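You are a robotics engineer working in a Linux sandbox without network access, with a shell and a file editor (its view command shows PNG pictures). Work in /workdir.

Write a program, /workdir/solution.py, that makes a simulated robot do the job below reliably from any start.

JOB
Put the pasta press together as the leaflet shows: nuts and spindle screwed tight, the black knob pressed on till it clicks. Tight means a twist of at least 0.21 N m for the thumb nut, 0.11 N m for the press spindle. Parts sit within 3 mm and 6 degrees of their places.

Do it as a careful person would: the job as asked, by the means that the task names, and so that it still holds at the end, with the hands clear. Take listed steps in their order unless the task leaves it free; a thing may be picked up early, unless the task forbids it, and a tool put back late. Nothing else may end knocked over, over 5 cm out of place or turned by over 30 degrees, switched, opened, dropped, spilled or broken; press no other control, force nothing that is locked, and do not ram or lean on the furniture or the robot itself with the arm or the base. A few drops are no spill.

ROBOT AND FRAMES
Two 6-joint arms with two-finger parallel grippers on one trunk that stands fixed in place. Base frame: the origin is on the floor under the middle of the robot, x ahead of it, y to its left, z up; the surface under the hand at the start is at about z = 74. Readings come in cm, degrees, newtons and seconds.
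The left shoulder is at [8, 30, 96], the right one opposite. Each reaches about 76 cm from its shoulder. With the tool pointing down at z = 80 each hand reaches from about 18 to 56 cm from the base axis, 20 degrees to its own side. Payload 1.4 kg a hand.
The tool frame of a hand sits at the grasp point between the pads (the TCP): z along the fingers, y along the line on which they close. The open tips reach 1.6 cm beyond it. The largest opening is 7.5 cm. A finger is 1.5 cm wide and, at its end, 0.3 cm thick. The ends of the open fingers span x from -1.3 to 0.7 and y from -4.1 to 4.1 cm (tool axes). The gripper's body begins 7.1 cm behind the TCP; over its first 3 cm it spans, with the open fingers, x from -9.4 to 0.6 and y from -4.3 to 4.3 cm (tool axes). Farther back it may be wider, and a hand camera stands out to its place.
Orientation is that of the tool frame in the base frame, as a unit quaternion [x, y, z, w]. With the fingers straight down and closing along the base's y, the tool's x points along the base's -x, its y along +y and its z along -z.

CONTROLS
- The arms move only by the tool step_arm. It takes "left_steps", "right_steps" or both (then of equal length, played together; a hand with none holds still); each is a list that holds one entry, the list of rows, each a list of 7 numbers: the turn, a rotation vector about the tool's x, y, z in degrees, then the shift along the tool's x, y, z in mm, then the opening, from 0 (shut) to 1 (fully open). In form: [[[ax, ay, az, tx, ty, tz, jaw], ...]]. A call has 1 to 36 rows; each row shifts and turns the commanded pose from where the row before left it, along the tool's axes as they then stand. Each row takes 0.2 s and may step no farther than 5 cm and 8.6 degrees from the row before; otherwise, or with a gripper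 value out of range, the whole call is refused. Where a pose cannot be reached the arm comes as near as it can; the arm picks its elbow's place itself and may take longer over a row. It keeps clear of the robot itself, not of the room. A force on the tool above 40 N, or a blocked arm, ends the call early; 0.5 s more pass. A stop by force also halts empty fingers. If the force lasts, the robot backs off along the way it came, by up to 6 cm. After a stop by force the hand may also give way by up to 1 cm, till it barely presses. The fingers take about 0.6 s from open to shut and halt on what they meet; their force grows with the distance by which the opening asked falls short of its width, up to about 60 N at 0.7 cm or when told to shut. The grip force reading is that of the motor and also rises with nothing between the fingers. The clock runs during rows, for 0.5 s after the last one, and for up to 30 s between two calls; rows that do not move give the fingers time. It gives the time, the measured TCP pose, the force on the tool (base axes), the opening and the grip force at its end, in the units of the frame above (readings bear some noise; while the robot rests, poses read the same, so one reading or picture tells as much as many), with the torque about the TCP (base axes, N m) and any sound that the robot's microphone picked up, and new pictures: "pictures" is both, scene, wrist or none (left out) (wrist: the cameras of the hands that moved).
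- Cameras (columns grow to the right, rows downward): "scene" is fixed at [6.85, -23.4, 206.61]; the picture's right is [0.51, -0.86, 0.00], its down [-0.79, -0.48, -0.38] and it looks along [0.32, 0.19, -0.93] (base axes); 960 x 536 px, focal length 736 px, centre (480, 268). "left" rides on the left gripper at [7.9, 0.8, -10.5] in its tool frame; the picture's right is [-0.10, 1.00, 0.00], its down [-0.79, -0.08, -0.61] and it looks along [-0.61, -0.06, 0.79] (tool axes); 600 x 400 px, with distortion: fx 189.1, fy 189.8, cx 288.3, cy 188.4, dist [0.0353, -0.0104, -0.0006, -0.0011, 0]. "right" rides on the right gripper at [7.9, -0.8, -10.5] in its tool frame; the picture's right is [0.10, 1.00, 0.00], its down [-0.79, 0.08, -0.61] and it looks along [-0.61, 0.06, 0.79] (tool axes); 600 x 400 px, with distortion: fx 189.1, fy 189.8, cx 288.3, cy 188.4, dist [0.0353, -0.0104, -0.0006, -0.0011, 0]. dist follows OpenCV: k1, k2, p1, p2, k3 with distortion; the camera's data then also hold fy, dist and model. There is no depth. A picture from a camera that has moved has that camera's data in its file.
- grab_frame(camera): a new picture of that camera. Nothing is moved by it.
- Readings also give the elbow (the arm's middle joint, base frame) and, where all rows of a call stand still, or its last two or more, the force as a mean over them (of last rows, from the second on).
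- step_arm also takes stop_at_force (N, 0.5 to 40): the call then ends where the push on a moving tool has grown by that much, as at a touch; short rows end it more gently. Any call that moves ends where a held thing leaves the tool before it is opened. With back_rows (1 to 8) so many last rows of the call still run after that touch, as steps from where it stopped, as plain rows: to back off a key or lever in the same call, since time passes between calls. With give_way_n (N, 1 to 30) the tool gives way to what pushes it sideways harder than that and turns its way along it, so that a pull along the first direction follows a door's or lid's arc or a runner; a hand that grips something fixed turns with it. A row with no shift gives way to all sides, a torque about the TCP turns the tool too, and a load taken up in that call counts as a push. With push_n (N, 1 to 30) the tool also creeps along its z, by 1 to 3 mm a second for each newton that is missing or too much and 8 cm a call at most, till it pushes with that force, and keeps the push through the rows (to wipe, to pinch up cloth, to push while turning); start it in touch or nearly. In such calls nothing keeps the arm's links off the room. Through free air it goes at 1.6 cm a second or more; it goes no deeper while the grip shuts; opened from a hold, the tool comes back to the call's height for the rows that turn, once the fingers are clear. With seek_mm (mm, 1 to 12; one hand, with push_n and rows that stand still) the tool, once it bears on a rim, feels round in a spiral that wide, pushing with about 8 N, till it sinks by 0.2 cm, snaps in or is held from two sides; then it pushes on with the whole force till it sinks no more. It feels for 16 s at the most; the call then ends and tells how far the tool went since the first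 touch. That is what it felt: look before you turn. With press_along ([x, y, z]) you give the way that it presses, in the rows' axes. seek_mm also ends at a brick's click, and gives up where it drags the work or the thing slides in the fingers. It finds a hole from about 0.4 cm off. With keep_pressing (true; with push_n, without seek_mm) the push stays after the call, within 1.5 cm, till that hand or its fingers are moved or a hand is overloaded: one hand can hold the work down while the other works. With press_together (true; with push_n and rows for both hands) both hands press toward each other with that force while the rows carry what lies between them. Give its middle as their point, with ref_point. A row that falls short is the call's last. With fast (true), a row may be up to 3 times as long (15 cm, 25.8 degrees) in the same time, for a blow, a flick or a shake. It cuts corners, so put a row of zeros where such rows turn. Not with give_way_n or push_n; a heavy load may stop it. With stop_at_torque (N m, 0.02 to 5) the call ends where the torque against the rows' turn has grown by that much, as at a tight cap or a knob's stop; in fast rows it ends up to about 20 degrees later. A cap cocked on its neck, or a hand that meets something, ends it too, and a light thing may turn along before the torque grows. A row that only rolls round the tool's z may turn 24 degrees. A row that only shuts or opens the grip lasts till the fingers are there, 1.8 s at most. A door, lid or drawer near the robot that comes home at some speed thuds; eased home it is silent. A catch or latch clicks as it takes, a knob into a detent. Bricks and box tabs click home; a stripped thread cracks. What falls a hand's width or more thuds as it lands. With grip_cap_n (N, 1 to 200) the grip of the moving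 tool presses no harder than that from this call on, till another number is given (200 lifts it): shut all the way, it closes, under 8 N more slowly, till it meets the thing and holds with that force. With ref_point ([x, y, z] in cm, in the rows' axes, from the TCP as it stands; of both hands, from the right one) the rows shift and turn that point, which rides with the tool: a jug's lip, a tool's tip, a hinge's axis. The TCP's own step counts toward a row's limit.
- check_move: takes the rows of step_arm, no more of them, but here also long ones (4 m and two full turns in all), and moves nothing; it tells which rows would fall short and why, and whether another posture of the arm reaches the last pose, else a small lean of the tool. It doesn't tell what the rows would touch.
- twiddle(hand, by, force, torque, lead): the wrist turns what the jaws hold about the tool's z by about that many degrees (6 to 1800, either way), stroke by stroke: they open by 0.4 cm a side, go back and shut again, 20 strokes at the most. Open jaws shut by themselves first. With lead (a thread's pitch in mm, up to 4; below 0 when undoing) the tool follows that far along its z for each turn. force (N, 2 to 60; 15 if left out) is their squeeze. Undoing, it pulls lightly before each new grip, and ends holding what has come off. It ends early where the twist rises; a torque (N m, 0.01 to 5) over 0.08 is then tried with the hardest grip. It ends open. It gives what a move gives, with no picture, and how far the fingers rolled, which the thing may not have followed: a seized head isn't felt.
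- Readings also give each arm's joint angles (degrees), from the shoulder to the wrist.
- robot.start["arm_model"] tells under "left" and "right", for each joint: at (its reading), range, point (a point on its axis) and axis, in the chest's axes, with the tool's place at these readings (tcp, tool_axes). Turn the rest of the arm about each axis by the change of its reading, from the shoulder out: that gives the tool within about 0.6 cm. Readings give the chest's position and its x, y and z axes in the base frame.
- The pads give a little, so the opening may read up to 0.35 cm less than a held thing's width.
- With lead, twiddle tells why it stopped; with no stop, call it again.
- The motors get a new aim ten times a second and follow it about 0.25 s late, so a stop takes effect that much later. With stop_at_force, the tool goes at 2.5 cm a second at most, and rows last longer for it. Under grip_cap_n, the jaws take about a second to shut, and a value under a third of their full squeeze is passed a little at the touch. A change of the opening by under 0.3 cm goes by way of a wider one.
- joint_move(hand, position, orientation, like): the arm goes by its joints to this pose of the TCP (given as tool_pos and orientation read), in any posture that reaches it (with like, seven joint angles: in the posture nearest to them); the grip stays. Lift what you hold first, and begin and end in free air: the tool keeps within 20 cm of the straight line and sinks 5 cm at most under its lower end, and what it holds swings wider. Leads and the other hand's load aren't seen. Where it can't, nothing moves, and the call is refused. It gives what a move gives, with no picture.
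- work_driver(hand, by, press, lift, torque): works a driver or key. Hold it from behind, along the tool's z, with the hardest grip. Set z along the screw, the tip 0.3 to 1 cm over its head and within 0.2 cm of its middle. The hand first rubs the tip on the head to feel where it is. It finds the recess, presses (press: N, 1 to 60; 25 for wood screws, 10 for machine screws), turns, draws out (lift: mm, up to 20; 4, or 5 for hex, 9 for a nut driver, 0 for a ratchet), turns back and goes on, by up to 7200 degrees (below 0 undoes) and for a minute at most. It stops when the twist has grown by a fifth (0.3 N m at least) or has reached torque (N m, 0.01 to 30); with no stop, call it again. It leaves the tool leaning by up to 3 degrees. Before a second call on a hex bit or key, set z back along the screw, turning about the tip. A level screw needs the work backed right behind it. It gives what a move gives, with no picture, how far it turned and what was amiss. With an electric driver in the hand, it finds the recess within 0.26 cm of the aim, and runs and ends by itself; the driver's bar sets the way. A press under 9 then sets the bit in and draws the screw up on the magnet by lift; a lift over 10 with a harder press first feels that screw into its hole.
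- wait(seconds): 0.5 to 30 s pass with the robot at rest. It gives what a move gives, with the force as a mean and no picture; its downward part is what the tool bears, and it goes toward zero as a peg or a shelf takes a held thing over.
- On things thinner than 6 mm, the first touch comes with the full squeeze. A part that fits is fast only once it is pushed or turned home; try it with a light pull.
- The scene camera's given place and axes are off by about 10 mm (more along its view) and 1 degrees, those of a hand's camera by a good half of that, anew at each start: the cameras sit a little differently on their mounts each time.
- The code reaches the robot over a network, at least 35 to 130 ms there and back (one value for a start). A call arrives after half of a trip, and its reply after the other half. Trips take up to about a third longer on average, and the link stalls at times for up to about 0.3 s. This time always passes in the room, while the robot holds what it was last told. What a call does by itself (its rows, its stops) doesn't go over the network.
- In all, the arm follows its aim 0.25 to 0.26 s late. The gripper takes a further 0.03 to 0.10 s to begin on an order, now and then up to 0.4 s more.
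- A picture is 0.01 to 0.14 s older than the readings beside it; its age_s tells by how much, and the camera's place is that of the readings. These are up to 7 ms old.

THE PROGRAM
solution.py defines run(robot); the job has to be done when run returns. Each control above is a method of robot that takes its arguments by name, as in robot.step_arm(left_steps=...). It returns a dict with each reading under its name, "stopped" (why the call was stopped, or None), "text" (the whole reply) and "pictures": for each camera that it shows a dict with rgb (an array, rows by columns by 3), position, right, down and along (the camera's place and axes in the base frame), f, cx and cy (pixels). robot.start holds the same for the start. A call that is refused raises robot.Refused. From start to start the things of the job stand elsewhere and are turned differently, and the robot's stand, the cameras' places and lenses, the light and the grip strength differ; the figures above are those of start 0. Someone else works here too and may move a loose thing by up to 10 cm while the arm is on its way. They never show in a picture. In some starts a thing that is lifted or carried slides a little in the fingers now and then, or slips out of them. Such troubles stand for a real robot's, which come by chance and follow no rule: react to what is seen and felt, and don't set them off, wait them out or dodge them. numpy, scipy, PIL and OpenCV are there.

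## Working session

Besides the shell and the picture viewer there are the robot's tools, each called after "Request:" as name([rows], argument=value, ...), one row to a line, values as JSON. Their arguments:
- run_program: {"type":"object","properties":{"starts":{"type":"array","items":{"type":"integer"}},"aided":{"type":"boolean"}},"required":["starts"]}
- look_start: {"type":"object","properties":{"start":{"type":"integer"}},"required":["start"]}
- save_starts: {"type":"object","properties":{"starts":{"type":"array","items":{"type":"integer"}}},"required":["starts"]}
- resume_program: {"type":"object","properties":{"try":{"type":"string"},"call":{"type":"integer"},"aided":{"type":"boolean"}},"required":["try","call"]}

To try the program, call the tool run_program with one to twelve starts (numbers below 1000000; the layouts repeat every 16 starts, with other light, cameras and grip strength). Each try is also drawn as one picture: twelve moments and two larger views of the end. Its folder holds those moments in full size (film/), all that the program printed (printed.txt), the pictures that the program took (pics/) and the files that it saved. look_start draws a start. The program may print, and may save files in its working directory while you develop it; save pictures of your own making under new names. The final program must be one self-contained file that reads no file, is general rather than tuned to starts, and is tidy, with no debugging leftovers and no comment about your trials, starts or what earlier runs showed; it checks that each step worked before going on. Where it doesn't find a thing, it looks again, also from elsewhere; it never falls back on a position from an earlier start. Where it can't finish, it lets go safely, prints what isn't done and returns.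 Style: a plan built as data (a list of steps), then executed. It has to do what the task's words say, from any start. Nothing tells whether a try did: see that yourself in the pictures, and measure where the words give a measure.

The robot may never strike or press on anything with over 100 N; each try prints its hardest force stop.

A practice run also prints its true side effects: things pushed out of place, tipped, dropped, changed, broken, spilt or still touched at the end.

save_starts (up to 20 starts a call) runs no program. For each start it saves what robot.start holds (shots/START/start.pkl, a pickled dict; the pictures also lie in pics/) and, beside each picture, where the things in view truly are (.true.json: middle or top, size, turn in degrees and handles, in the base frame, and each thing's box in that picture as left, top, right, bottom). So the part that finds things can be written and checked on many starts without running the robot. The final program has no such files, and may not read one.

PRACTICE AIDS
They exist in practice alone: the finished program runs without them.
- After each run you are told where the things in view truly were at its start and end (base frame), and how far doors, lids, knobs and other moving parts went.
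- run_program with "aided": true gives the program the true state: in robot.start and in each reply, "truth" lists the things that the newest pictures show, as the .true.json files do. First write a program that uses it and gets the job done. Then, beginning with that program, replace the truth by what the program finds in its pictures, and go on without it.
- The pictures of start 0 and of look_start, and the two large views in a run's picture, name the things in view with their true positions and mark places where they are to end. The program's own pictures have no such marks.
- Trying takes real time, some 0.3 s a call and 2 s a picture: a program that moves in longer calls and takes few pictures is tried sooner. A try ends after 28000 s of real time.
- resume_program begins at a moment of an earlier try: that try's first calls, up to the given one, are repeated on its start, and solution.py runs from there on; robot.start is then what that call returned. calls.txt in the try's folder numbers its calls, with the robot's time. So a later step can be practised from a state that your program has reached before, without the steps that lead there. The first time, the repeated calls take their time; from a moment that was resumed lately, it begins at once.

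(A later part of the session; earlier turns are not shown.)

```bash
cd /workdir && wc -l src/*.py && cat src/j_tasks.py
```

```text
   123 src/a_geom.py
   129 src/b_shapes.py
    54 src/c_models.py
   141 src/d_picture.py
   246 src/e_world.py
   154 src/f_find.py
   173 src/g_plan.py
   142 src/h_hands.py
   152 src/i_eyes.py
   517 src/j_tasks.py
    56 src/k_run.py
    95 src/x_dev.py
     2 src/x_run.py
  1984 total
from i_eyes import *  # build:drop
from collections import namedtuple

# Where a part is pinched above its foot, its width there, and the height that the fingers have to pass.
Grip = namedtuple("Grip", "height width top")
GRIPS = {"die": Grip(1.8, 4.6, 2.0), "barrel": Grip(7.3, 5.6, 8.5), "piston": Grip(3.6, 2.2, 4.2),
         "yoke": Grip(1.2, 3.6, 2.2), "nut": Grip(1.2, 3.0, 1.6), "spindle": Grip(6.6, 2.8, 8.0),
         "wheel": Grip(2.1, 2.9, 2.3), "knob": Grip(1.2, 2.2, 2.1)}
# How a part is moved: by which hand, its lean against the part, and the tool poses that take it and let it go.
Way = namedtuple("Way", "cost hand lean pinch place direct")
# How far a threaded part is turned at a time, at what pace, and the growth of the twist that ends it.
Swing = namedtuple("Swing", "degrees pace stop")


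class Task:
    """The work of one step. `do` raises Trouble where something fails, and may then be called again."""

    def __init__(self, eyes, step):
        self.eyes, self.hands, self.world = eyes, eyes.hands, eyes.world
        self.part, self.spec, self.hand = step.part, step.spec, None

    @property
    def thing(self):
        return self.world.things[self.part]

    @property
    def grip(self):
        return GRIPS[self.thing.kind]

    @property
    def arm(self):
        return self.world.arms[self.hand]

    @property
    def height(self):
        return self.thing.pose[2, 3]

    def spot(self, z):
        return np.array([0.0, self.spec.y, z])

    def glide(self, *poses, **options):
        return self.hands.glide(self.hand, *poses, **options)

    def look(self, **options):
        return self.eyes.look(self.hand, OTHER[self.hand], **options)

    def settle(self, pose, within):
        """Whether the tool rests near enough to a pose; if not, it comes down to it anew."""
        near = np.linalg.norm(pose[:3, 3] - self.arm.tool.pose[:3, 3]) < within
        if not near:
            note("  resettle", self.arm.tool.pose[:3, 3] - pose[:3, 3])  # dev
            self.hands.sink_to(self.hand, pose)
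        return near

    def shut(self):
        """Shut the fingers and see that the part is between them."""
        self.hands.set_jaw(self.hand, 0.0)
        if not -0.55 < self.arm.opening - self.grip.width < 0.3:
            note("  opening", self.arm.opening)  # dev
            self.hands.set_jaw(self.hand, self.grip.width + 1.2)
            raise Trouble(f"the fingers missed the {self.part}")

    def twist_felt(self):
        """The torque with which the part resists a clockwise turn about its axis, in N m."""
        force, torque = (self.hands.reply[self.hand + name] for name in ("_contact_force", "_ft_torque"))
        return torque[2] + np.cross((self.arm.tool.pose[:3, 3] - self.spot(0)) / 100, force)[2]

    def abandon(self):
        """Leave nothing in the fingers."""


class Survey(Task):
    shift = np.zeros(3)

    def do(self):
        shift, self.shift = self.shift, self.world.random.uniform((-4, -3, 0), (2, 3, 4))
        self.eyes.survey(shift)


class StandClear(Task):
    def do(self):
        for hand in SIDE:
            if self.world.arms[hand].tied:
                self.eyes.park(hand)


class SetDown(Task):
    """Picks a part up and lowers it into its place."""
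    TIP, FROM_ABOVE, MOST_TILT, MOST_OFFSET = 0, (False, True), 4.5, 0.27
    way, origin, heading, offset, arrived = None, None, 0.0, np.zeros(3), False

    def do(self):
        if self.thing.parent is None:
            self.arrived |= self.over_its_place()
            if self.arrived and self.rests_in_place():
                return
            self.eyes.search()
            if not self.thing.known:
                raise Trouble(f"the {self.part} is nowhere in sight")
            self.pick()
        if not self.way.direct:
            self.put_down(self.way.place)
            self.eyes.examine(self.thing)
            raise Trouble(f"the {self.part} lay so that it had to be turned first")
        self.carry()
        for _ in range(3):
            self.steer(self.spec.entry + 0.5)
            if self.enter(0.65):
                break
            self.draw_out()
            self.thing.loosen_in_hand(3.0, 0.25)
            self.look(tries=4)
        else:
            raise Trouble(f"the {self.part} does not go in")
        self.lower()
        self.release()
        if not self.rests_in_place():
            raise Trouble(f"the {self.part} does not rest in its place")

    def placing_headings(self, bearing):
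        if self.spec.stop < POST_TOP - 6:
            return [0]
        return [-90, 90] if self.thing.kind == "yoke" else bearing + np.arange(-70, 71, 10)

    def over_its_place(self):
        return np.linalg.norm((self.thing.pose[:3, 3] - self.spot(0))[:2]) < 1.5 and self.height > 3

    def upright(self):
        return self.thing.pose[2, 2] > 0.8

    def gape(self):
        return min(self.grip.width + (0.9 if self.over_its_place() else 2.0), FULL_OPENING)

    def pinches(self, pose, lean):
        """Tool poses that pinch the part from above where it has this pose, leaning by so much against its axis."""
        height = self.grip.top - self.grip.height if self.thing.pose[2, 2] < -0.8 else self.grip.height
        headings = (-90, 90) if self.thing.kind == "yoke" else range(0, 360, 5)
        pinches = (pose @ pinch_pose(height * UP, heading, lean) for heading in headings)
        return [pinch for pinch in pinches if pinch[2, 2] < 0 and abs(pinch[2, 1]) < 0.5]

    def direct_ways(self, wide, narrow):
        """The ways in which a hand, opened wide to take and narrow to let go, can bring the part into its place."""
        spec, there = self.spec, self.spot(self.spec.stop + self.grip.height)
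        headings = self.placing_headings(wide.arm.bearing(there))
        for lean in range(15, 56, 5) if self.upright() else range(55, 91, 5):
            cost, place = narrow.easiest([pinch_pose(there, heading, lean + self.TIP) for heading in headings], spec.entry - spec.stop + 2.5)
            if place is not None:
                more, pinch = wide.easiest(self.pinches(self.thing.pose, lean), 4)
                yield Way(cost + more + lean / 40, wide.arm.hand, lean, pinch, place, direct=True)

    def turning_ways(self, wide, narrow):
        """The ways in which a hand can lay the part down in the open: upright, or else on its side and crosswise."""
        kind, spot = self.thing.kind, wide.free_spot()
        tilts = [0, 10] * (kind != "spindle") + [90, 100] * (not self.upright())
        rests = [(tilt, shifted(resting(kind, wide.arm.bearing(spot) + aside, tilt), spot)) for tilt in tilts for aside in (-80, 80)]
        for lean in range(-135, 136, 5):
            cost, pinch = wide.easiest(self.pinches(self.thing.pose, lean), 4)
            for tilt, rest in rests if pinch is not None else ():
                more, place = narrow.easiest(self.pinches(rest, lean), 4)
                yield Way(cost + more + tilt / 10, wide.arm.hand, lean, pinch, place, direct=False)

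    def choose_way(self):
        """The nearer hand takes the part unless that is hard. A part caught over its place is taken as it was left."""
        thing, best = self.thing, Way(np.inf, *[None] * 5)
        if self.way is not None and self.over_its_place():
            return self.way._replace(pinch=pinch_pose(apply(thing.pose, self.grip.height * UP), self.heading, self.way.lean + self.TIP))
        nearer = "left" if thing.pose[1, 3] > 0 else "right"
        for ways in (self.direct_ways, self.turning_ways):
            for hand in (nearer, OTHER[nearer]):
                if best.cost > 5:
                    spaces = (Space(self.world, self.world.arms[hand], opening, [thing], []) for opening in (self.gape(), self.grip.width + 0.6))
                    best = min([best, *ways(*spaces)], key=lambda way: way.cost)
            if best.hand is not None:
                note("  grip", best.cost, best.hand, best.lean, heading_of(best.pinch), heading_of(best.place), best.direct, best.pinch[2, :3], best.place[2, :3])  # dev
                return best
        thing.known = False
        raise Trouble(f"no hand has room to take the {self.part}")

    def pick(self):
        hands, thing, grip = self.hands, self.thing, self.grip
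        self.way = self.choose_way()
        self.hand, self.heading = self.way.hand, heading_of(self.way.place)
        pinch = inv(thing.pose) @ self.way.pinch
        above = grip.top - grip.height if self.upright() else grip.width / 2

        def aim(up):
            return shifted(thing.pose @ pinch, up * UP)

        self.eyes.park(OTHER[self.hand])
        hands.jaw[self.hand] = self.gape()
        hands.travel(self.hand, aim(above + 3.5))
        for up in (above + 1.6, 0):
            self.eyes.check_around(self.hand, thing)
            self.glide(aim(up), pace=0.4)
        for _ in range(2):
            self.eyes.look(self.hand)
            if self.settle(aim(0), within=0.16):
                break
        note("  pick error", untwist(inv(aim(0)) @ self.arm.tool.pose) * [57, 57, 57, 10, 10, 10])  # dev
        self.shut()
        self.origin, self.arrived = self.arm.tool.pose, False
        hands.hold(self.hand, thing)
        self.glide(shifted(self.origin, (4.5 if thing.kind == "spindle" else 3) * UP), pace=0.6)
        self.eyes.look(self.hand)

    def attitude(self, turned_by):
        """The tool's axes when it holds the part upright."""
        local, level = self.thing.local, turn("z", self.heading + turned_by) @ DOWN
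        axis = level @ local[:3, 2]
        R = rot(unit(np.cross(axis, UP)) * np.arccos(np.clip(axis[2], -1, 1))) @ level
        return turn("z", -wrap(azimuth(R @ local[:3, 0]), 180)) @ R if self.thing.kind == "yoke" else R

    def carrying_pose(self, z, turned_by=0.0):
        """The tool pose that holds the part over its place, with its foot at this height."""
        R = self.attitude(turned_by)
        return frame(R, self.spot(z) + self.offset - R @ self.thing.local[:3, 3])

    def work_poses(self):
        return [self.carrying_pose(z) for z in (self.spec.stop, self.spec.entry + 3)]

    def draw_out(self):
        if self.over_its_place() and self.height < self.spec.entry + 1:
            self.glide(shifted(self.arm.tool.pose, (self.spec.entry + 1.5 - self.height) * UP), pace=0.3, quiver=0.4)

    def carry(self):
        self.draw_out()
        self.offset = np.zeros(3)
        self.eyes.observe(OTHER[self.hand], self.spot(self.spec.entry), self.thing.kind, self.work_poses())
        self.hands.travel(self.hand, self.carrying_pose(self.spec.entry + 1.7))

    def steer(self, z):
        """Bring the part to a height over its place, watched by both hands' cameras."""

        def there(within):
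            miss = self.spot(z) - self.thing.pose[:3, 3]
            return np.linalg.norm(miss[:2]) < within and abs(miss[2]) < 0.3

        for within in (0.06, 0.06, 0.08, 0.1, 0.12):
            self.look()
            if there(within):
                return
            for _ in range(3):
                self.hands.sink_to(self.hand, self.carrying_pose(z))
                if there(0.05):
                    break

    def enter(self, depth):
        """Lower the part till it has entered its place; where it meets a rim, feel round for the opening."""
        inside, rim = (self.carrying_pose(self.spec.entry - d) for d in (depth, 0))
        spiral = [shifted(rim, turn("z", a) @ [0.08 + a / 3600, 0, 0]) for a in range(0, 1081, 45)]

        def entered():
            note("  enter", self.thing.pose[:3, 3], self.hands.reply[self.hand + "_contact_force"])  # dev
            return self.height < self.spec.entry - depth / 2

        self.glide(inside, pace=0.18)
        if not entered():
            self.glide(inside, pace=0.18, push=1.0, quiver=0.4)
        if not entered():
            self.glide(shifted(rim, 0.2 * UP), rim, pace=0.18)
            self.glide(*spiral, rim, inside, pace=0.12, push=3.0, quiver=0.5)
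        self.look()
        return entered() and np.linalg.norm((self.spot(0) - self.thing.pose[:3, 3])[:2]) < 0.45

    def trim(self):
        """Lean the command against the part's offset from the axis."""
        self.offset = np.clip(self.offset + 0.5 * (self.spot(0) - self.thing.pose[:3, 3]) * [1, 1, 0], -0.4, 0.4)

    def lower(self):
        for push in (0, 2, 4, 6):
            self.glide(self.carrying_pose(self.spec.stop), pace=0.25, push=push, quiver=0.4 + push / 15)
            self.look()
            if self.height < self.spec.stop + 0.25:
                return
            self.trim()
            self.glide(self.carrying_pose(self.height + 0.2), pace=0.25, quiver=0.4)
        raise Trouble(f"the {self.part} sticks on its way down")

    def release(self):
        self.glide(self.arm.tool.pose, push=WEIGHT[self.thing.kind], quiver=0.4)
        self.thing.put(self.thing.pose, 2.0, 0.15)
        self.hands.set_jaw(self.hand, self.arm.opening + 0.9)
        self.glide(shifted(self.arm.tool.pose, 3 * UP))

    def rests_in_place(self):
        """Whether the cameras show the part on its seat. If it is caught higher up, that is where it is known to be."""
        thing, spec = self.thing, self.spec
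        seat = frame(turn("z", heading_of(thing.pose)), self.spot(spec.seat))
        guesses = [shifted(seat, up * UP) for up in np.arange(0, spec.entry - spec.seat + 0.6, 0.6)] + [thing.pose]
        for from_above in self.FROM_ABOVE:
            if from_above:
                self.eyes.inspect(self.spot(spec.seat + self.grip.top))
            thing.known = True
            thing.put(seat, 2.0, 0.15)
            if self.seen_seated(self.look(), guesses):
                thing.put(frame(turn("z", heading_of(thing.pose)), [*thing.pose[:2, 3], spec.seat]), (0, 0, 0.5), (0.03, 0.03, 0))
                thing.mounted = True
                return True
        return False

    def seen_seated(self, views, guesses):
        find_among(self.world, views, self.thing, guesses)
        pose = self.thing.pose
        note("  seen", self.thing.known, pose[:3, 3], np.degrees(pose[:2, 2]))  # dev
        return (self.thing.known and pose[2, 2] > np.cos(np.radians(self.MOST_TILT))
                and np.linalg.norm(pose[:3, 3] - self.spot(self.spec.seat)) < self.MOST_OFFSET)

    def put_down(self, pose):
        self.hands.travel(self.hand, shifted(pose, 4 * UP))
        self.eyes.look(self.hand)
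        self.glide(shifted(pose, -0.15 * UP), pace=0.25, quiver=0.4)
        self.release()

    def abandon(self):
        """Leave the part in its place if it has entered there, else put it back where it was taken from."""
        if self.thing.parent is None:
            return
        if self.over_its_place() and self.height < self.spec.entry - 0.3:
            self.release()
        else:
            self.draw_out()
            self.put_down(self.origin)


class LayIn(SetDown):
    """The posts leave the hand room only if it leans further than the table allows, so the die goes in near edge first."""
    TIP, MOST_TILT, MOST_OFFSET = 10, 5.0, 0.38

    def attitude(self, turned_by):
        return tool_pose(np.zeros(3), self.heading, self.way.lean + self.TIP)[:3, :3]

    def lower(self):
        """With its near edge drawn against the rim, the die's far edge clears the rim as it drops."""
        self.offset = np.array([-0.3, 0.0, 0.0])
        self.glide(self.carrying_pose(self.height), pace=0.12)
        super().lower()


class DropIn(SetDown):
    """Lets the piston sink into the barrel, in whose shade its top shows as a lighter grey disc."""
    FROM_ABOVE = (True,)

    def seen_seated(self, views, guesses):
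        view = min(views, key=lambda view: np.linalg.norm(view.camera[:2, 3]))
        middles = square(0.2, 0.05)[:, None] + self.spot(self.spec.seat + self.grip.top)
        ring = np.array([turn("z", a)[:, 0] for a in range(0, 360, 15)])
        disc, round_it = (sample(view.picture.rgb + 1, view.picture.project(apply(inv(view.camera), middles + radius * ring)))
                          for radius in self.grip.width / 2 + np.array([-0.2, 0.2]))
        note("  disc", np.median(disc.sum(2) / round_it.sum(2), axis=1).max(), np.median(disc[..., 0] / disc[..., 2]))  # dev
        if np.median(disc.sum(2) / round_it.sum(2), axis=1).max() > 1.12 and np.median(disc[..., 0] / disc[..., 2]) < 1.7:
            self.thing.put(guesses[0], 0, 0)
            return True
        find_among(self.world, views, self.thing, [pose for pose in guesses if pose[2, 3] + self.grip.top > self.spec.entry])
        return False


class KeyOn(SetDown):
    """Sets the wheel on the spindle, turned so that the hexagon takes it."""
    HEXAGON_TOP, PLAY = 21.35, 9.5

    def placing_headings(self, bearing):
        return [bearing + 35]

    def work_poses(self):
        return [self.carrying_pose(z, by) for by in (0, -40, -80) for z in (self.spec.stop, self.spec.entry + 3)]

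    def lower(self):
        for by in range(0, -71, -5):
            self.glide(self.carrying_pose(self.HEXAGON_TOP + 0.2, min(by + 5, 0)), self.carrying_pose(self.HEXAGON_TOP + 0.2, by), pace=0.18, quiver=0.4)
            self.trim()
            self.glide(self.carrying_pose(self.HEXAGON_TOP - 0.7, by), pace=0.12, push=1.5, quiver=0.4)
            note("  key", by, self.thing.pose[:3, 3])  # dev
            if self.height < self.HEXAGON_TOP - 0.45:
                break
        else:
            raise Trouble("the wheel does not slip over the hexagon")
        self.heading += by
        self.offset = np.zeros(3)
        try:
            super().lower()
            self.centre()
        finally:
            self.heading -= by

    def centre(self):
        """Turn on till the hexagon's flanks bear, and back to the middle of the play."""
        for by in range(-2, -21, -2):
            self.glide(self.carrying_pose(self.spec.stop, by), pace=0.25)
            dev_key(self, by)  # dev
            if self.twist_felt() > 0.25:
                break
        self.glide(self.carrying_pose(self.spec.stop, wrap(heading_of(self.arm.tool.pose) - self.heading) + self.PLAY), pace=0.25)


class PressOn(SetDown):
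    """Presses the knob on till it clicks."""

    def pick(self):
        super().pick()
        self.hands.heard = ""

    def lower(self):
        for push in (3, 6, 10, 14, 18):
            self.trim()
            self.glide(self.carrying_pose(self.spec.stop), pace=0.18, push=push, quiver=0.4)
            if push >= 10 and re.search("snap|click", self.hands.heard):
                return
        raise Trouble("the knob does not click")


class RunDown(Task):
    """Turns a part down its thread, stroke by stroke, till it meets its seat."""
    LEAN, STROKE, MARGIN = 40, 120, 0.17
    BRISK, SLOW, NIBBLE = Swing(STROKE + 5, 0.6, 0.7), Swing(35, 0.15, 0.45), Swing(4.5, 0.3, 1.0)
    firm = 0

    def do(self):
        self.hand, self.firm = self.spec.hand, 0
        first, last = self.sweep()
        self.approach(first, last)
        for count in range(30):
            self.settle(self.holding_pose(first), within=0.25)
            self.shut()
            try:
                self.stroke(last)
            finally:
                self.glide(self.arm.tool.pose)
                self.hands.set_jaw(self.hand, self.grip.width + 1.2)
            self.glide(*map(self.holding_pose, np.linspace(first + wrap(heading_of(self.arm.tool.pose) - first), first, 12)))
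            if count % 3 == 0 or self.finished():
                self.watch()
            if self.finished():
                self.glide(self.holding_pose(first, 3))
                return
            self.glide(self.holding_pose(first), pace=0.2)
        raise Trouble(f"the {self.part} does not come to its seat")

    def turn_left(self):
        """The degrees that the part has yet to turn, going by its height."""
        return (self.height - self.spec.seat) / self.spec.pitch * 360

    def finished(self):
        return self.firm >= 2 or self.turn_left() < 45

    def holding_pose(self, heading, up=0.0):
        return pinch_pose(self.thing.pose[:3, 3] + (self.grip.height + up) * UP, heading, self.LEAN) @ frame(p=(0, 0, 0.2))

    def sweep(self):
        """The headings between which the hand can swing round the part."""
        space = Space(self.world, self.arm, self.grip.width + 1.2, [self.thing], [])

        def end(way):
            heading = self.arm.bearing(self.spot(0))
            for _ in range(self.STROKE // 10):
                poses = [self.holding_pose(heading + 5 * way, up) for up in (self.spec.seat - self.height, 0, 3)]
                if any(joint_margin(self.arm.joints_for(pose)) < 4 or space.clearance(pose) < -0.1 for pose in poses):
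                    break
                heading += 5 * way
            return heading

        note("  sweep", end(1), end(-1))  # dev
        return end(1), end(-1)

    def approach(self, first, last):
        work = [self.holding_pose(heading, up) for heading in np.linspace(first, last, 6) for up in (0, 3)]
        self.eyes.observe(OTHER[self.hand], self.spot(POST_TOP), self.thing.kind, work)
        self.hands.jaw[self.hand] = self.grip.width + 1.6
        self.hands.travel(self.hand, self.holding_pose(first, 3))
        for up in (1, 0):
            self.watch()
            self.glide(self.holding_pose(first, up), pace=0.3)

    def watch(self):
        """See that the part has come as far down the thread as its turns say."""
        if agreement(self.thing, *(view.support for view in self.look())) < 0.4:
            note("  LOOSENED")  # dev
            self.thing.loosen(0, (0.05, 0.05, 0.3))
            self.look()

    def swing(self, grasp, degrees, manner):
        """Carry the part, gripped in the given pose, further clockwise round its axis. Returns whether it stopped early."""
        axis, pitch, start = frame(p=self.thing.pose[:3, 3]), self.spec.pitch, self.arm.tool.pose
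        angles = wrap(heading_of(grasp) - heading_of(start)) + np.linspace(0, degrees, 2 + int(abs(degrees) / 10))[1:]
        poses = [axis @ frame(turn("z", -a), -pitch * a / 360 * UP) @ inv(axis) @ grasp for a in angles]
        stopped = self.glide(*poses, pace=manner.pace, push=1.0, stop_at_torque=manner.stop)
        turns = wrap(heading_of(start) - heading_of(self.arm.tool.pose)) / 360
        self.thing.local = shifted(self.thing.local, -pitch * turns * UP)
        if self.arm.opening < self.grip.width - 0.6:
            raise Trouble(f"the fingers came off the {self.part}")
        return stopped is not None

    def stroke(self, last):
        """Turn briskly well above the seat, slowly near it, and in nibbles once the part resists."""
        grasp, drag, resists = self.arm.tool.pose, self.hands.drag[self.hand], self.firm > 0
        felt = []  # dev
        for _ in range(50):
            left, free = wrap(heading_of(self.arm.tool.pose) - last), self.turn_left() - 90
            if self.finished() or left < self.NIBBLE.degrees:
                break
            manner = self.NIBBLE if resists else self.BRISK if free > self.SLOW.degrees else self.SLOW
            resists |= self.swing(grasp, min(manner.degrees, left, max(free, self.SLOW.degrees)), manner)
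            felt.append("BSN"[[self.BRISK, self.SLOW, self.NIBBLE].index(manner)] + "%.2f" % self.twist_felt())  # dev
            if self.twist_felt() - np.median(drag) > self.spec.twist + self.MARGIN:
                self.firm, resists = self.firm + 1, True
            elif manner is self.BRISK:
                drag.append(self.twist_felt())
        note("  stroke", round(self.turn_left()), np.median(drag), *felt)  # dev
        if self.firm >= 2 and self.turn_left() > 540:
            self.swing(grasp, wrap(heading_of(self.arm.tool.pose) - heading_of(grasp)), self.BRISK)
            raise Trouble(f"the {self.part} binds above its seat")


class Tighten(RunDown):
    """Turns a part down its thread till the twist on its seat has twice been well above what is asked."""

    def finished(self):
        return self.firm >= 2
```

```bash
cd /workdir && cat src/g_plan.py src/h_hands.py
```

```text
from f_find import *  # build:drop
from functools import cache
from scipy.spatial.distance import cdist

JOINT_LEVER = np.array([0.9, 0.9, 0.7, 0.45, 0.3, 0.2])
ESCAPES = [UP] + [turn("z", yaw) @ [0.85, 0.0, 0.5] for yaw in range(0, 360, 45)]
LIMB_RADIUS = 4.0
BALL = unit(np.array([(x, y, z) for x in (-1, 0, 1) for y in (-1, 0, 1) for z in (-1, 0, 1)], float))


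class Trouble(Exception):
    """A step did not work out."""


def skin(solids, step=0.8):
    """Points spread over the edges and round faces of some solids."""
    points = []
    for solid in solids:
        if isinstance(solid, Hull):
            points += [solid.corners] + [along(*solid.corners[line], step)[0] for line in solid.lines]
            continue
        for a, b, _ in solid.faces():
            for r, z in np.linspace(a, b, 2 + int(np.linalg.norm(b - a) / step)):
                angle = np.linspace(0, 2 * np.pi, 6 + int(5 * r / step), endpoint=False)
                points.append(solid.at + np.c_[r * np.cos(angle), r * np.sin(angle), z + 0 * angle])
    return np.unique(np.vstack(points).round(3), axis=0)


SKIN = {kind: skin(solids) for kind, solids in SHAPES.items()}
MIDDLE = {kind: points.max(0) * UP / 2 for kind, points in SKIN.items()}


def resting(kind, towards, tilt):
    """The pose of a part that touches the table, its middle over the origin and its axis tilted towards an azimuth."""
    R = turn("z", towards) @ turn("y", tilt)
    return frame(R, [*-R[:2] @ MIDDLE[kind], -(SKIN[kind] @ R[2]).min()])


def hand_solids(opening):
    return PALM + BOOM + [Hull([(x, side * (opening / 2 + y), z) for z, near, far, thick in JAW_LEVELS[k:k + 2]
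                                for x in (near, far) for y in (0, thick)], HIDDEN)
                          for k in range(len(JAW_LEVELS) - 1) for side in (-1, 1)]


def joint_margin(q):
    """Degrees left to the nearest joint limit; a nearly straight elbow counts as one."""
    return -np.inf if q is None else min((q - JOINT_RANGE[:, 0]).min(), (JOINT_RANGE[:, 1] - q).min(), q[2] - 26.0)


def pinch_pose(point, heading, lean):
    return tool_pose(point, heading, lean) @ frame(p=-PINCH)


class Space:
    """The room that one hand has, with what it holds, among the things and the other hand."""

    def __init__(self, world, arm, opening, without=(), other_poses=None):
        other = world.arms[OTHER[arm.hand]]
        things = [thing for thing in world.known() if thing not in without]
        self.arm, self.solids = arm, hand_solids(opening)
        self.load = [(thing.kind, thing.local) for thing in things if thing.parent is arm.tool]
        own = np.vstack([solid.corners for solid in self.solids])
        self.corners = np.vstack([own] + [apply(local, SKIN[kind]) for kind, local in self.load])
        self.behind_tips = own[own[:, 2] < 0]
        self.points = np.vstack([np.zeros((0, 3))] + [apply(thing.pose, SKIN[thing.kind]) for thing in things
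                                                      if thing.parent is not arm.tool])
        self.walls = [(thing.solids[0], inv(thing.pose)) for thing in things if thing.kind == "leaflet"]
        poses, cloud = [other.tool.pose] if other_poses is None else other_poses, skin(hand_solids(7.5), 2.0)
        self.rival = np.vstack([np.zeros((0, 3))] + [apply(pose, cloud) for pose in poses]
                               + [point + LIMB_RADIUS * BALL for pose in poses for point in other.limbs(pose)])

    def clearance(self, pose, enough=3.0):
        """The narrowest gap, in cm, with the tool at this pose."""
        corners = apply(pose, self.corners)
        gap = min([enough, corners[:, 2].min() + 0.9, apply(pose, self.behind_tips)[:, 2].min() - 0.5]
                  + [wall.distance(apply(T, corners)).min() for wall, T in self.walls])
        if len(self.rival):
            gap = min(gap, cdist(self.arm.limbs(pose), self.rival).min() - LIMB_RADIUS - 2.0)
        for cloud, berth in ((self.points, 0.0), (self.rival, 2.0)):
            for solids, local in [(self.solids, np.eye(4))] + [(SHAPES[kind], local) for kind, local in self.load]:
                points = apply(inv(pose @ local), cloud)
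                reach = (points * points).sum(1)
                for solid in solids:
                    near = reach - 2 * points @ solid.centre < (solid.radius + max(gap, 0) + berth) ** 2 - solid.centre @ solid.centre
                    if near.any():
                        gap = min(gap, solid.distance(points[near]).min() - berth)
        return gap

    def easiest(self, goals, rise):
        """Among tool poses, the one with most room and reach on the way down to it: its cost, and that pose."""
        arm, best = self.arm, (np.inf, None)
        for goal in goals:
            poses = [shifted(goal, up * UP) for up in (0, rise / 2, rise)]
            margin = min(joint_margin(arm.joints_for(pose)) for pose in poses)
            if margin > 2 and (gap := min(map(self.clearance, poses))) > -0.28:
                askew = abs(wrap(heading_of(goal) - arm.bearing(goal[:3, 3]))) / 200 + abs(goal[2, 1])
                best = min(best, (0.7 / (gap + 0.3) + 10 / margin + askew, goal), key=lambda option: option[0])
        return best

    def free_spot(self):
        """A place on the table, away from all things and so near the arm that the hand can lean either way."""
        handy = apply(self.arm.parent.pose, (37, -24 * SIDE[self.arm.hand], TABLE_Z)) * [1, 1, 0]
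        shifts = square(14, 2) * [0.35, 1, 0]
        room = cdist(handy + shifts, self.points * [1, 1, 0]).min(1)
        return handy + shifts[np.argmax(np.minimum(room, 12) - 0.2 * np.linalg.norm(shifts, axis=1))]

    def escape(self, pose):
        """Poses that lead from a tight place upward into the open, always towards more room."""
        way = [pose]
        while len(way) < 9 and self.clearance(way[-1]) < 2.3:
            steps = [shifted(way[-1], step) for step in ESCAPES]
            steps = [step for step in steps if joint_margin(self.arm.joints_for(step)) > 1]
            room = [self.clearance(step) + 0.3 * (step[2, 3] - way[-1][2, 3]) for step in steps]
            if max(room, default=-np.inf) < self.clearance(way[-1]):
                break
            way.append(steps[np.argmax(room)])
        return way

    def route(self, goal):
        """Stretches of joint waypoints to a pose, each with its pace: out of the present place, across and in."""
        arm = self.arm
        out, into = self.escape(arm.tool.pose), self.escape(goal)
        tight = [(pose[:3, 3], self.clearance(pose)) for pose in (out[-1], into[-1])]

        def clear(way, berth):
            for a, b in zip(way, way[1:]):
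                line = np.linspace(a, b, 2 + int(np.abs(b - a) @ JOINT_LEVER / (berth + 0.5)))[1:]
                for q in line[np.argsort(np.arange(1, len(line) + 1) * 0.618 % 1)]:
                    pose = arm.pose_at(q)
                    need = min([berth] + [gap - 0.3 + 0.08 * berth * np.linalg.norm(pose[:3, 3] - p) for p, gap in tight])
                    if self.clearance(pose, need) < need:
                        return False
            return True

        def legs(pose):
            home, back, front = unit(np.array([arm.root() - pose[:3, 3], pose[:3, 0], -arm.parent.pose[:3, 0]]) * [1, 1, 0])
            for up in (0, 3, 6, 10, 14, 19):
                for aside in (0, 4 * home, 9 * home, 15 * home, 4 * back, 9 * back, 8 * front):
                    way = [arm.joints_for(shifted(pose, part * (up * UP + aside))) for part in (0, 0.25, 0.5, 0.75, 1)]
                    if way[0] is not None and min(map(joint_margin, way)) >= min(1, joint_margin(way[0])):
                        yield way

        exits, entries = list(legs(out[-1])) or [[arm.joints]], list(legs(into[-1]))
        pairs = sorted(((i, j) for i in range(len(exits)) for j in range(len(entries))), key=lambda pair: np.linalg.norm(
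            np.diff(exits[pair[0]] + entries[pair[1]][::-1], axis=0) * JOINT_LEVER, axis=1).sum())
        for berth in (2.5, 1.4, 0.7):
            open_exit, open_entry = (cache(lambda k, ways=ways: clear(ways[k], berth)) for ways in (exits, entries))
            for i, j in pairs:
                if open_exit(i) and open_entry(j) and clear([exits[i][-1], entries[j][-1]], berth):
                    return [([arm.joints_for(pose) for pose in out[1:]], 0.8), (exits[i] + entries[j][::-1], berth + 0.3),
                            ([arm.joints_for(pose) for pose in into[-2::-1]], 0.8)]
        raise Trouble(f"the {arm.hand} hand has no clear way")


def viewpoint(world, space, picture, targets, eyes, hiding=()):
    """The tool pose that best shows the target points, among eyes given as (place, merit)."""
    arm, options = space.arm, []
    bodies = [(thing.solids, thing.pose) for thing in world.known()] + list(hiding)
    for eye, merit in eyes:
        distance = np.linalg.norm(targets - eye, axis=1)
        unhidden = cast(bodies, eye, unit(targets - eye))[0] > distance - 4.0
        for heading in arm.bearing(eye) + np.arange(-90, 91, 15):
            for lean in range(-15, 76, 15):
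                pose = tool_pose(eye, heading, lean) @ frame(p=-arm.camera.local[:3, 3])
                seen = apply(inv(pose @ arm.camera.local), targets)
                shown = unhidden & (seen[:, 2] > 0) & picture.shows(picture.project(seen), 25)
                if shown.mean() > 0.4 and joint_margin(arm.joints_for(pose)) > 8 and arm.off_the_trunk(pose):
                    shown &= np.isinf(cast([(space.solids, pose)], eye, unit(targets - eye))[0])
                    options.append((merit + 2 * shown.mean() + unit(seen)[:, 2].mean(), pose))
    for _, pose in sorted(options, key=lambda option: -option[0]):
        if space.clearance(pose) >= 2.5:
            return pose
    raise Trouble(f"the {arm.hand} hand has no place to look from")
from g_plan import *  # build:drop
import re
from contextlib import suppress
from itertools import islice

FULL_OPENING, NEARLY_SHUT = 7.5, 0.2
MOST_ROWS = 36
STIFFNESS = np.array([80.0, 80.0, 80.0, 10.0, 10.0, 10.0])
FRICTION = np.array([0.22, 0.65, 0.33, 0.3, 0.28, 0.27])
QUIVER = FRICTION * [2.2, 1.6, -2.2, -2.4, 2.4, 2.4]
RUN_UP = np.array([0.3, 0.4, 0.4, 0.6, 0.6, 0.6])


class Hands:
    """Moves the soft arms to true poses, and feeds every reading and picture to the world."""

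    def __init__(self, robot, world):
        self.robot, self.world, self.views, self.gripped, self.heard = robot, world, {}, {}, ""
        self.drag = {hand: [0.08] for hand in SIDE}
        self.take(robot.start)
        self.jaw = {hand: arm.opening for hand, arm in world.arms.items()}
        self.command = {hand: arm.read for hand, arm in world.arms.items()}
        for hand, arm in world.arms.items():
            arm.camera.local = inv(arm.read) @ Picture(robot.start["pictures"][hand]).given
            self.views[hand] = View(arm, robot.start["pictures"][hand])

    def take(self, reply):
        self.reply = reply
        for hand, arm in self.world.arms.items():
            read = frame(Rotation.from_quat(reply[hand + "_orientation"]).as_matrix(), reply[hand + "_tool_pos"])
            arm.follow(read, np.delete(reply[hand + "_joint angles"], 2), reply[hand + "_opening"])
        return reply

    def rows(self, hand, aim):
        """The rows that take the commanded pose to an aim, rounded as the robot rounds them."""
        step = untwist(inv(self.command[hand]) @ aim)
        count = 1 + int(max(np.linalg.norm(step[3:]) / 4.5, np.degrees(np.linalg.norm(step[:3])) / 8.0))
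        for left in range(count, 0, -1):
            step = untwist(inv(self.command[hand]) @ aim) / left
            degrees, mm = np.degrees(step[:3]).round(2), (10 * step[3:]).round(1)
            self.command[hand] = self.command[hand] @ twist(np.r_[np.radians(degrees), mm / 10])
            yield [*degrees.tolist(), *mm.tolist(), float(np.clip(self.jaw[hand] / FULL_OPENING, 0, 1))]

    def play(self, hand, aims, **options):
        """Command one pose after the other. Returns why the arm stopped early, if it did."""
        rows = (row for aim in aims for row in self.rows(hand, aim))
        while batch := list(islice(rows, MOST_ROWS)):
            if stopped := self.send({hand: batch}, **options):
                return stopped
        return None

    def send(self, rows, **options):
        """One call of the robot, with rows for one hand or both. Returns why it ended early, if it did."""
        try:
            reply = self.take(self.robot.step_arm(**{hand + "_steps": [rows[hand]] for hand in rows}, **options))
        except self.robot.Refused as refusal:
            self.command.update({hand: self.world.arms[hand].read for hand in rows})
            raise Trouble(f"a move was refused: {refusal}") from refusal
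        self.heard += " ".join(re.findall("heard: .*", reply["text"]))
        stopped = reply["stopped"] or ("a pose was out of reach" if "out of reach" in reply["text"] else None)
        if stopped:
            self.command.update({hand: self.world.arms[hand].read for hand in rows})
        for hand, arm in self.world.arms.items():
            for thing in self.world.held(hand):
                if arm.opening < 0.4 * self.gripped[hand]:
                    thing.put(thing.pose, 0, 0)
                    thing.known = False
                    raise Trouble(f"the {thing.kind} slipped out of the fingers")
        return stopped

    def hold(self, hand, thing):
        arm = self.world.arms[hand]
        thing.put(thing.pose, 2.0, 0.15, arm.tool)
        thing.handled, self.gripped[hand] = True, arm.opening

    def set_jaw(self, hand, opening, **options):
        self.jaw[hand] = opening
        self.play(hand, [self.command[hand]] * 2, **options)

    def snap(self, *hands):
        self.send({hand: list(self.rows(hand, self.command[hand])) for hand in hands}, pictures="wrist")
        self.views.update({hand: View(self.world.arms[hand], self.reply["pictures"][hand]) for hand in hands})
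        return [self.views[hand] for hand in hands]

    def aim(self, hand, joints, push=0.0):
        """The command under which the arm rests at these joint angles, bears its load and pushes down with it."""
        tool, points, axes = forward(hand, joints)
        middle, lift = PINCH, -push
        for thing in self.world.held(hand):
            middle, lift = apply(thing.local, MARK[thing.kind] * UP / 2), WEIGHT[thing.kind] - push
        torque = (np.cross((apply(tool, middle) - points) / 100, lift * UP) * axes).sum(1)
        return forward(hand, joints + np.degrees(torque / STIFFNESS))[0]

    def follow(self, hand, waypoints, pace=3.0, push=0.0, quiver=0.0, **options):
        """Run through joint waypoints at about `pace` cm a row. Friction is met by leading each joint, or by a quiver."""
        corners = np.array([self.world.arms[hand].joints_now()] + list(waypoints))
        fine = np.vstack([corners[:1]] + [np.linspace(a, b, 2 + int(np.abs(b - a).max() / 3))[1:] for a, b in zip(corners, corners[1:])])
        poses = [forward(hand, q)[0] for q in fine]
        steps = np.array([untwist(inv(a) @ b) for a, b in zip(poses, poses[1:])])
        cost = np.maximum(np.linalg.norm(steps[:, 3:], axis=1) / pace, np.degrees(np.linalg.norm(steps[:, :3], axis=1)) / min(6.0, 8 * pace))
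        clock = np.r_[0, np.cumsum(cost + 1e-9)]
        times = np.linspace(0, clock[-1], 2 + int(clock[-1]))
        path = np.column_stack([np.interp(times, clock, column) for column in fine.T])
        drags = [np.zeros(6)]
        for change in np.diff(path, axis=0):
            drags.append(np.clip(drags[-1] + change / 0.15, -1, 1))
        led = path[1:] + FRICTION * drags[1:] * (1 - 0.6 * quiver)
        if quiver:
            led = [q + quiver * (-1) ** k * QUIVER for k, q in enumerate([*led, led[-1], led[-1]])] + [led[-1]]
        return self.play(hand, [self.aim(hand, q, push) for q in led], **options)

    def reach(self, hand, pose):
        joints = self.world.arms[hand].joints_for(pose)
        if joint_margin(joints) < -8:
            raise Trouble(f"the {hand} hand does not reach")
        return joints

    def glide(self, hand, *poses, pace=1.0, **options):
        """Move in straight lines through true poses."""
        waypoints = []
        for a, b in zip((self.world.arms[hand].tool.pose,) + poses, poses):
            step = untwist(inv(a) @ b)
            count = 1 + int(np.linalg.norm(step * [10, 10, 10, 1, 1, 1]))
            waypoints += [self.reach(hand, a @ twist(step * (k + 1) / count)) for k in range(count)]
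        return self.follow(hand, waypoints, pace, **options)

    def sink_to(self, hand, pose):
        """Come down slowly to a pose in free air, each joint from the side that it keeps when the tool sinks on."""
        goal, near, far = (self.reach(hand, shifted(pose, up * UP)) for up in (0, 0.6, 1.1))
        if not self.follow(hand, [far + np.where(far > goal + 0.02, RUN_UP, -RUN_UP), near, goal], pace=0.18):
            miss = untwist(inv(forward(hand, goal)[0]) @ self.world.arms[hand].read)
            note("    settle miss", forward(hand, goal)[0][:3, :3] @ miss[3:] * 10, np.degrees(miss[:3]))  # dev
            size = np.linalg.norm(miss[3:])
            self.command[hand] = self.command[hand] @ twist(miss * size / (size + 0.15))

    def travel(self, hand, goal):
        """Go to a pose by a clear way."""
        arm = self.world.arms[hand]
        space = Space(self.world, arm, max(arm.opening, self.jaw[hand]))
        for waypoints, pace in space.route(goal):
            if waypoints and (stopped := self.follow(hand, waypoints, pace)):
                raise Trouble(f"the {hand} hand was stopped on its way: {stopped}")
```

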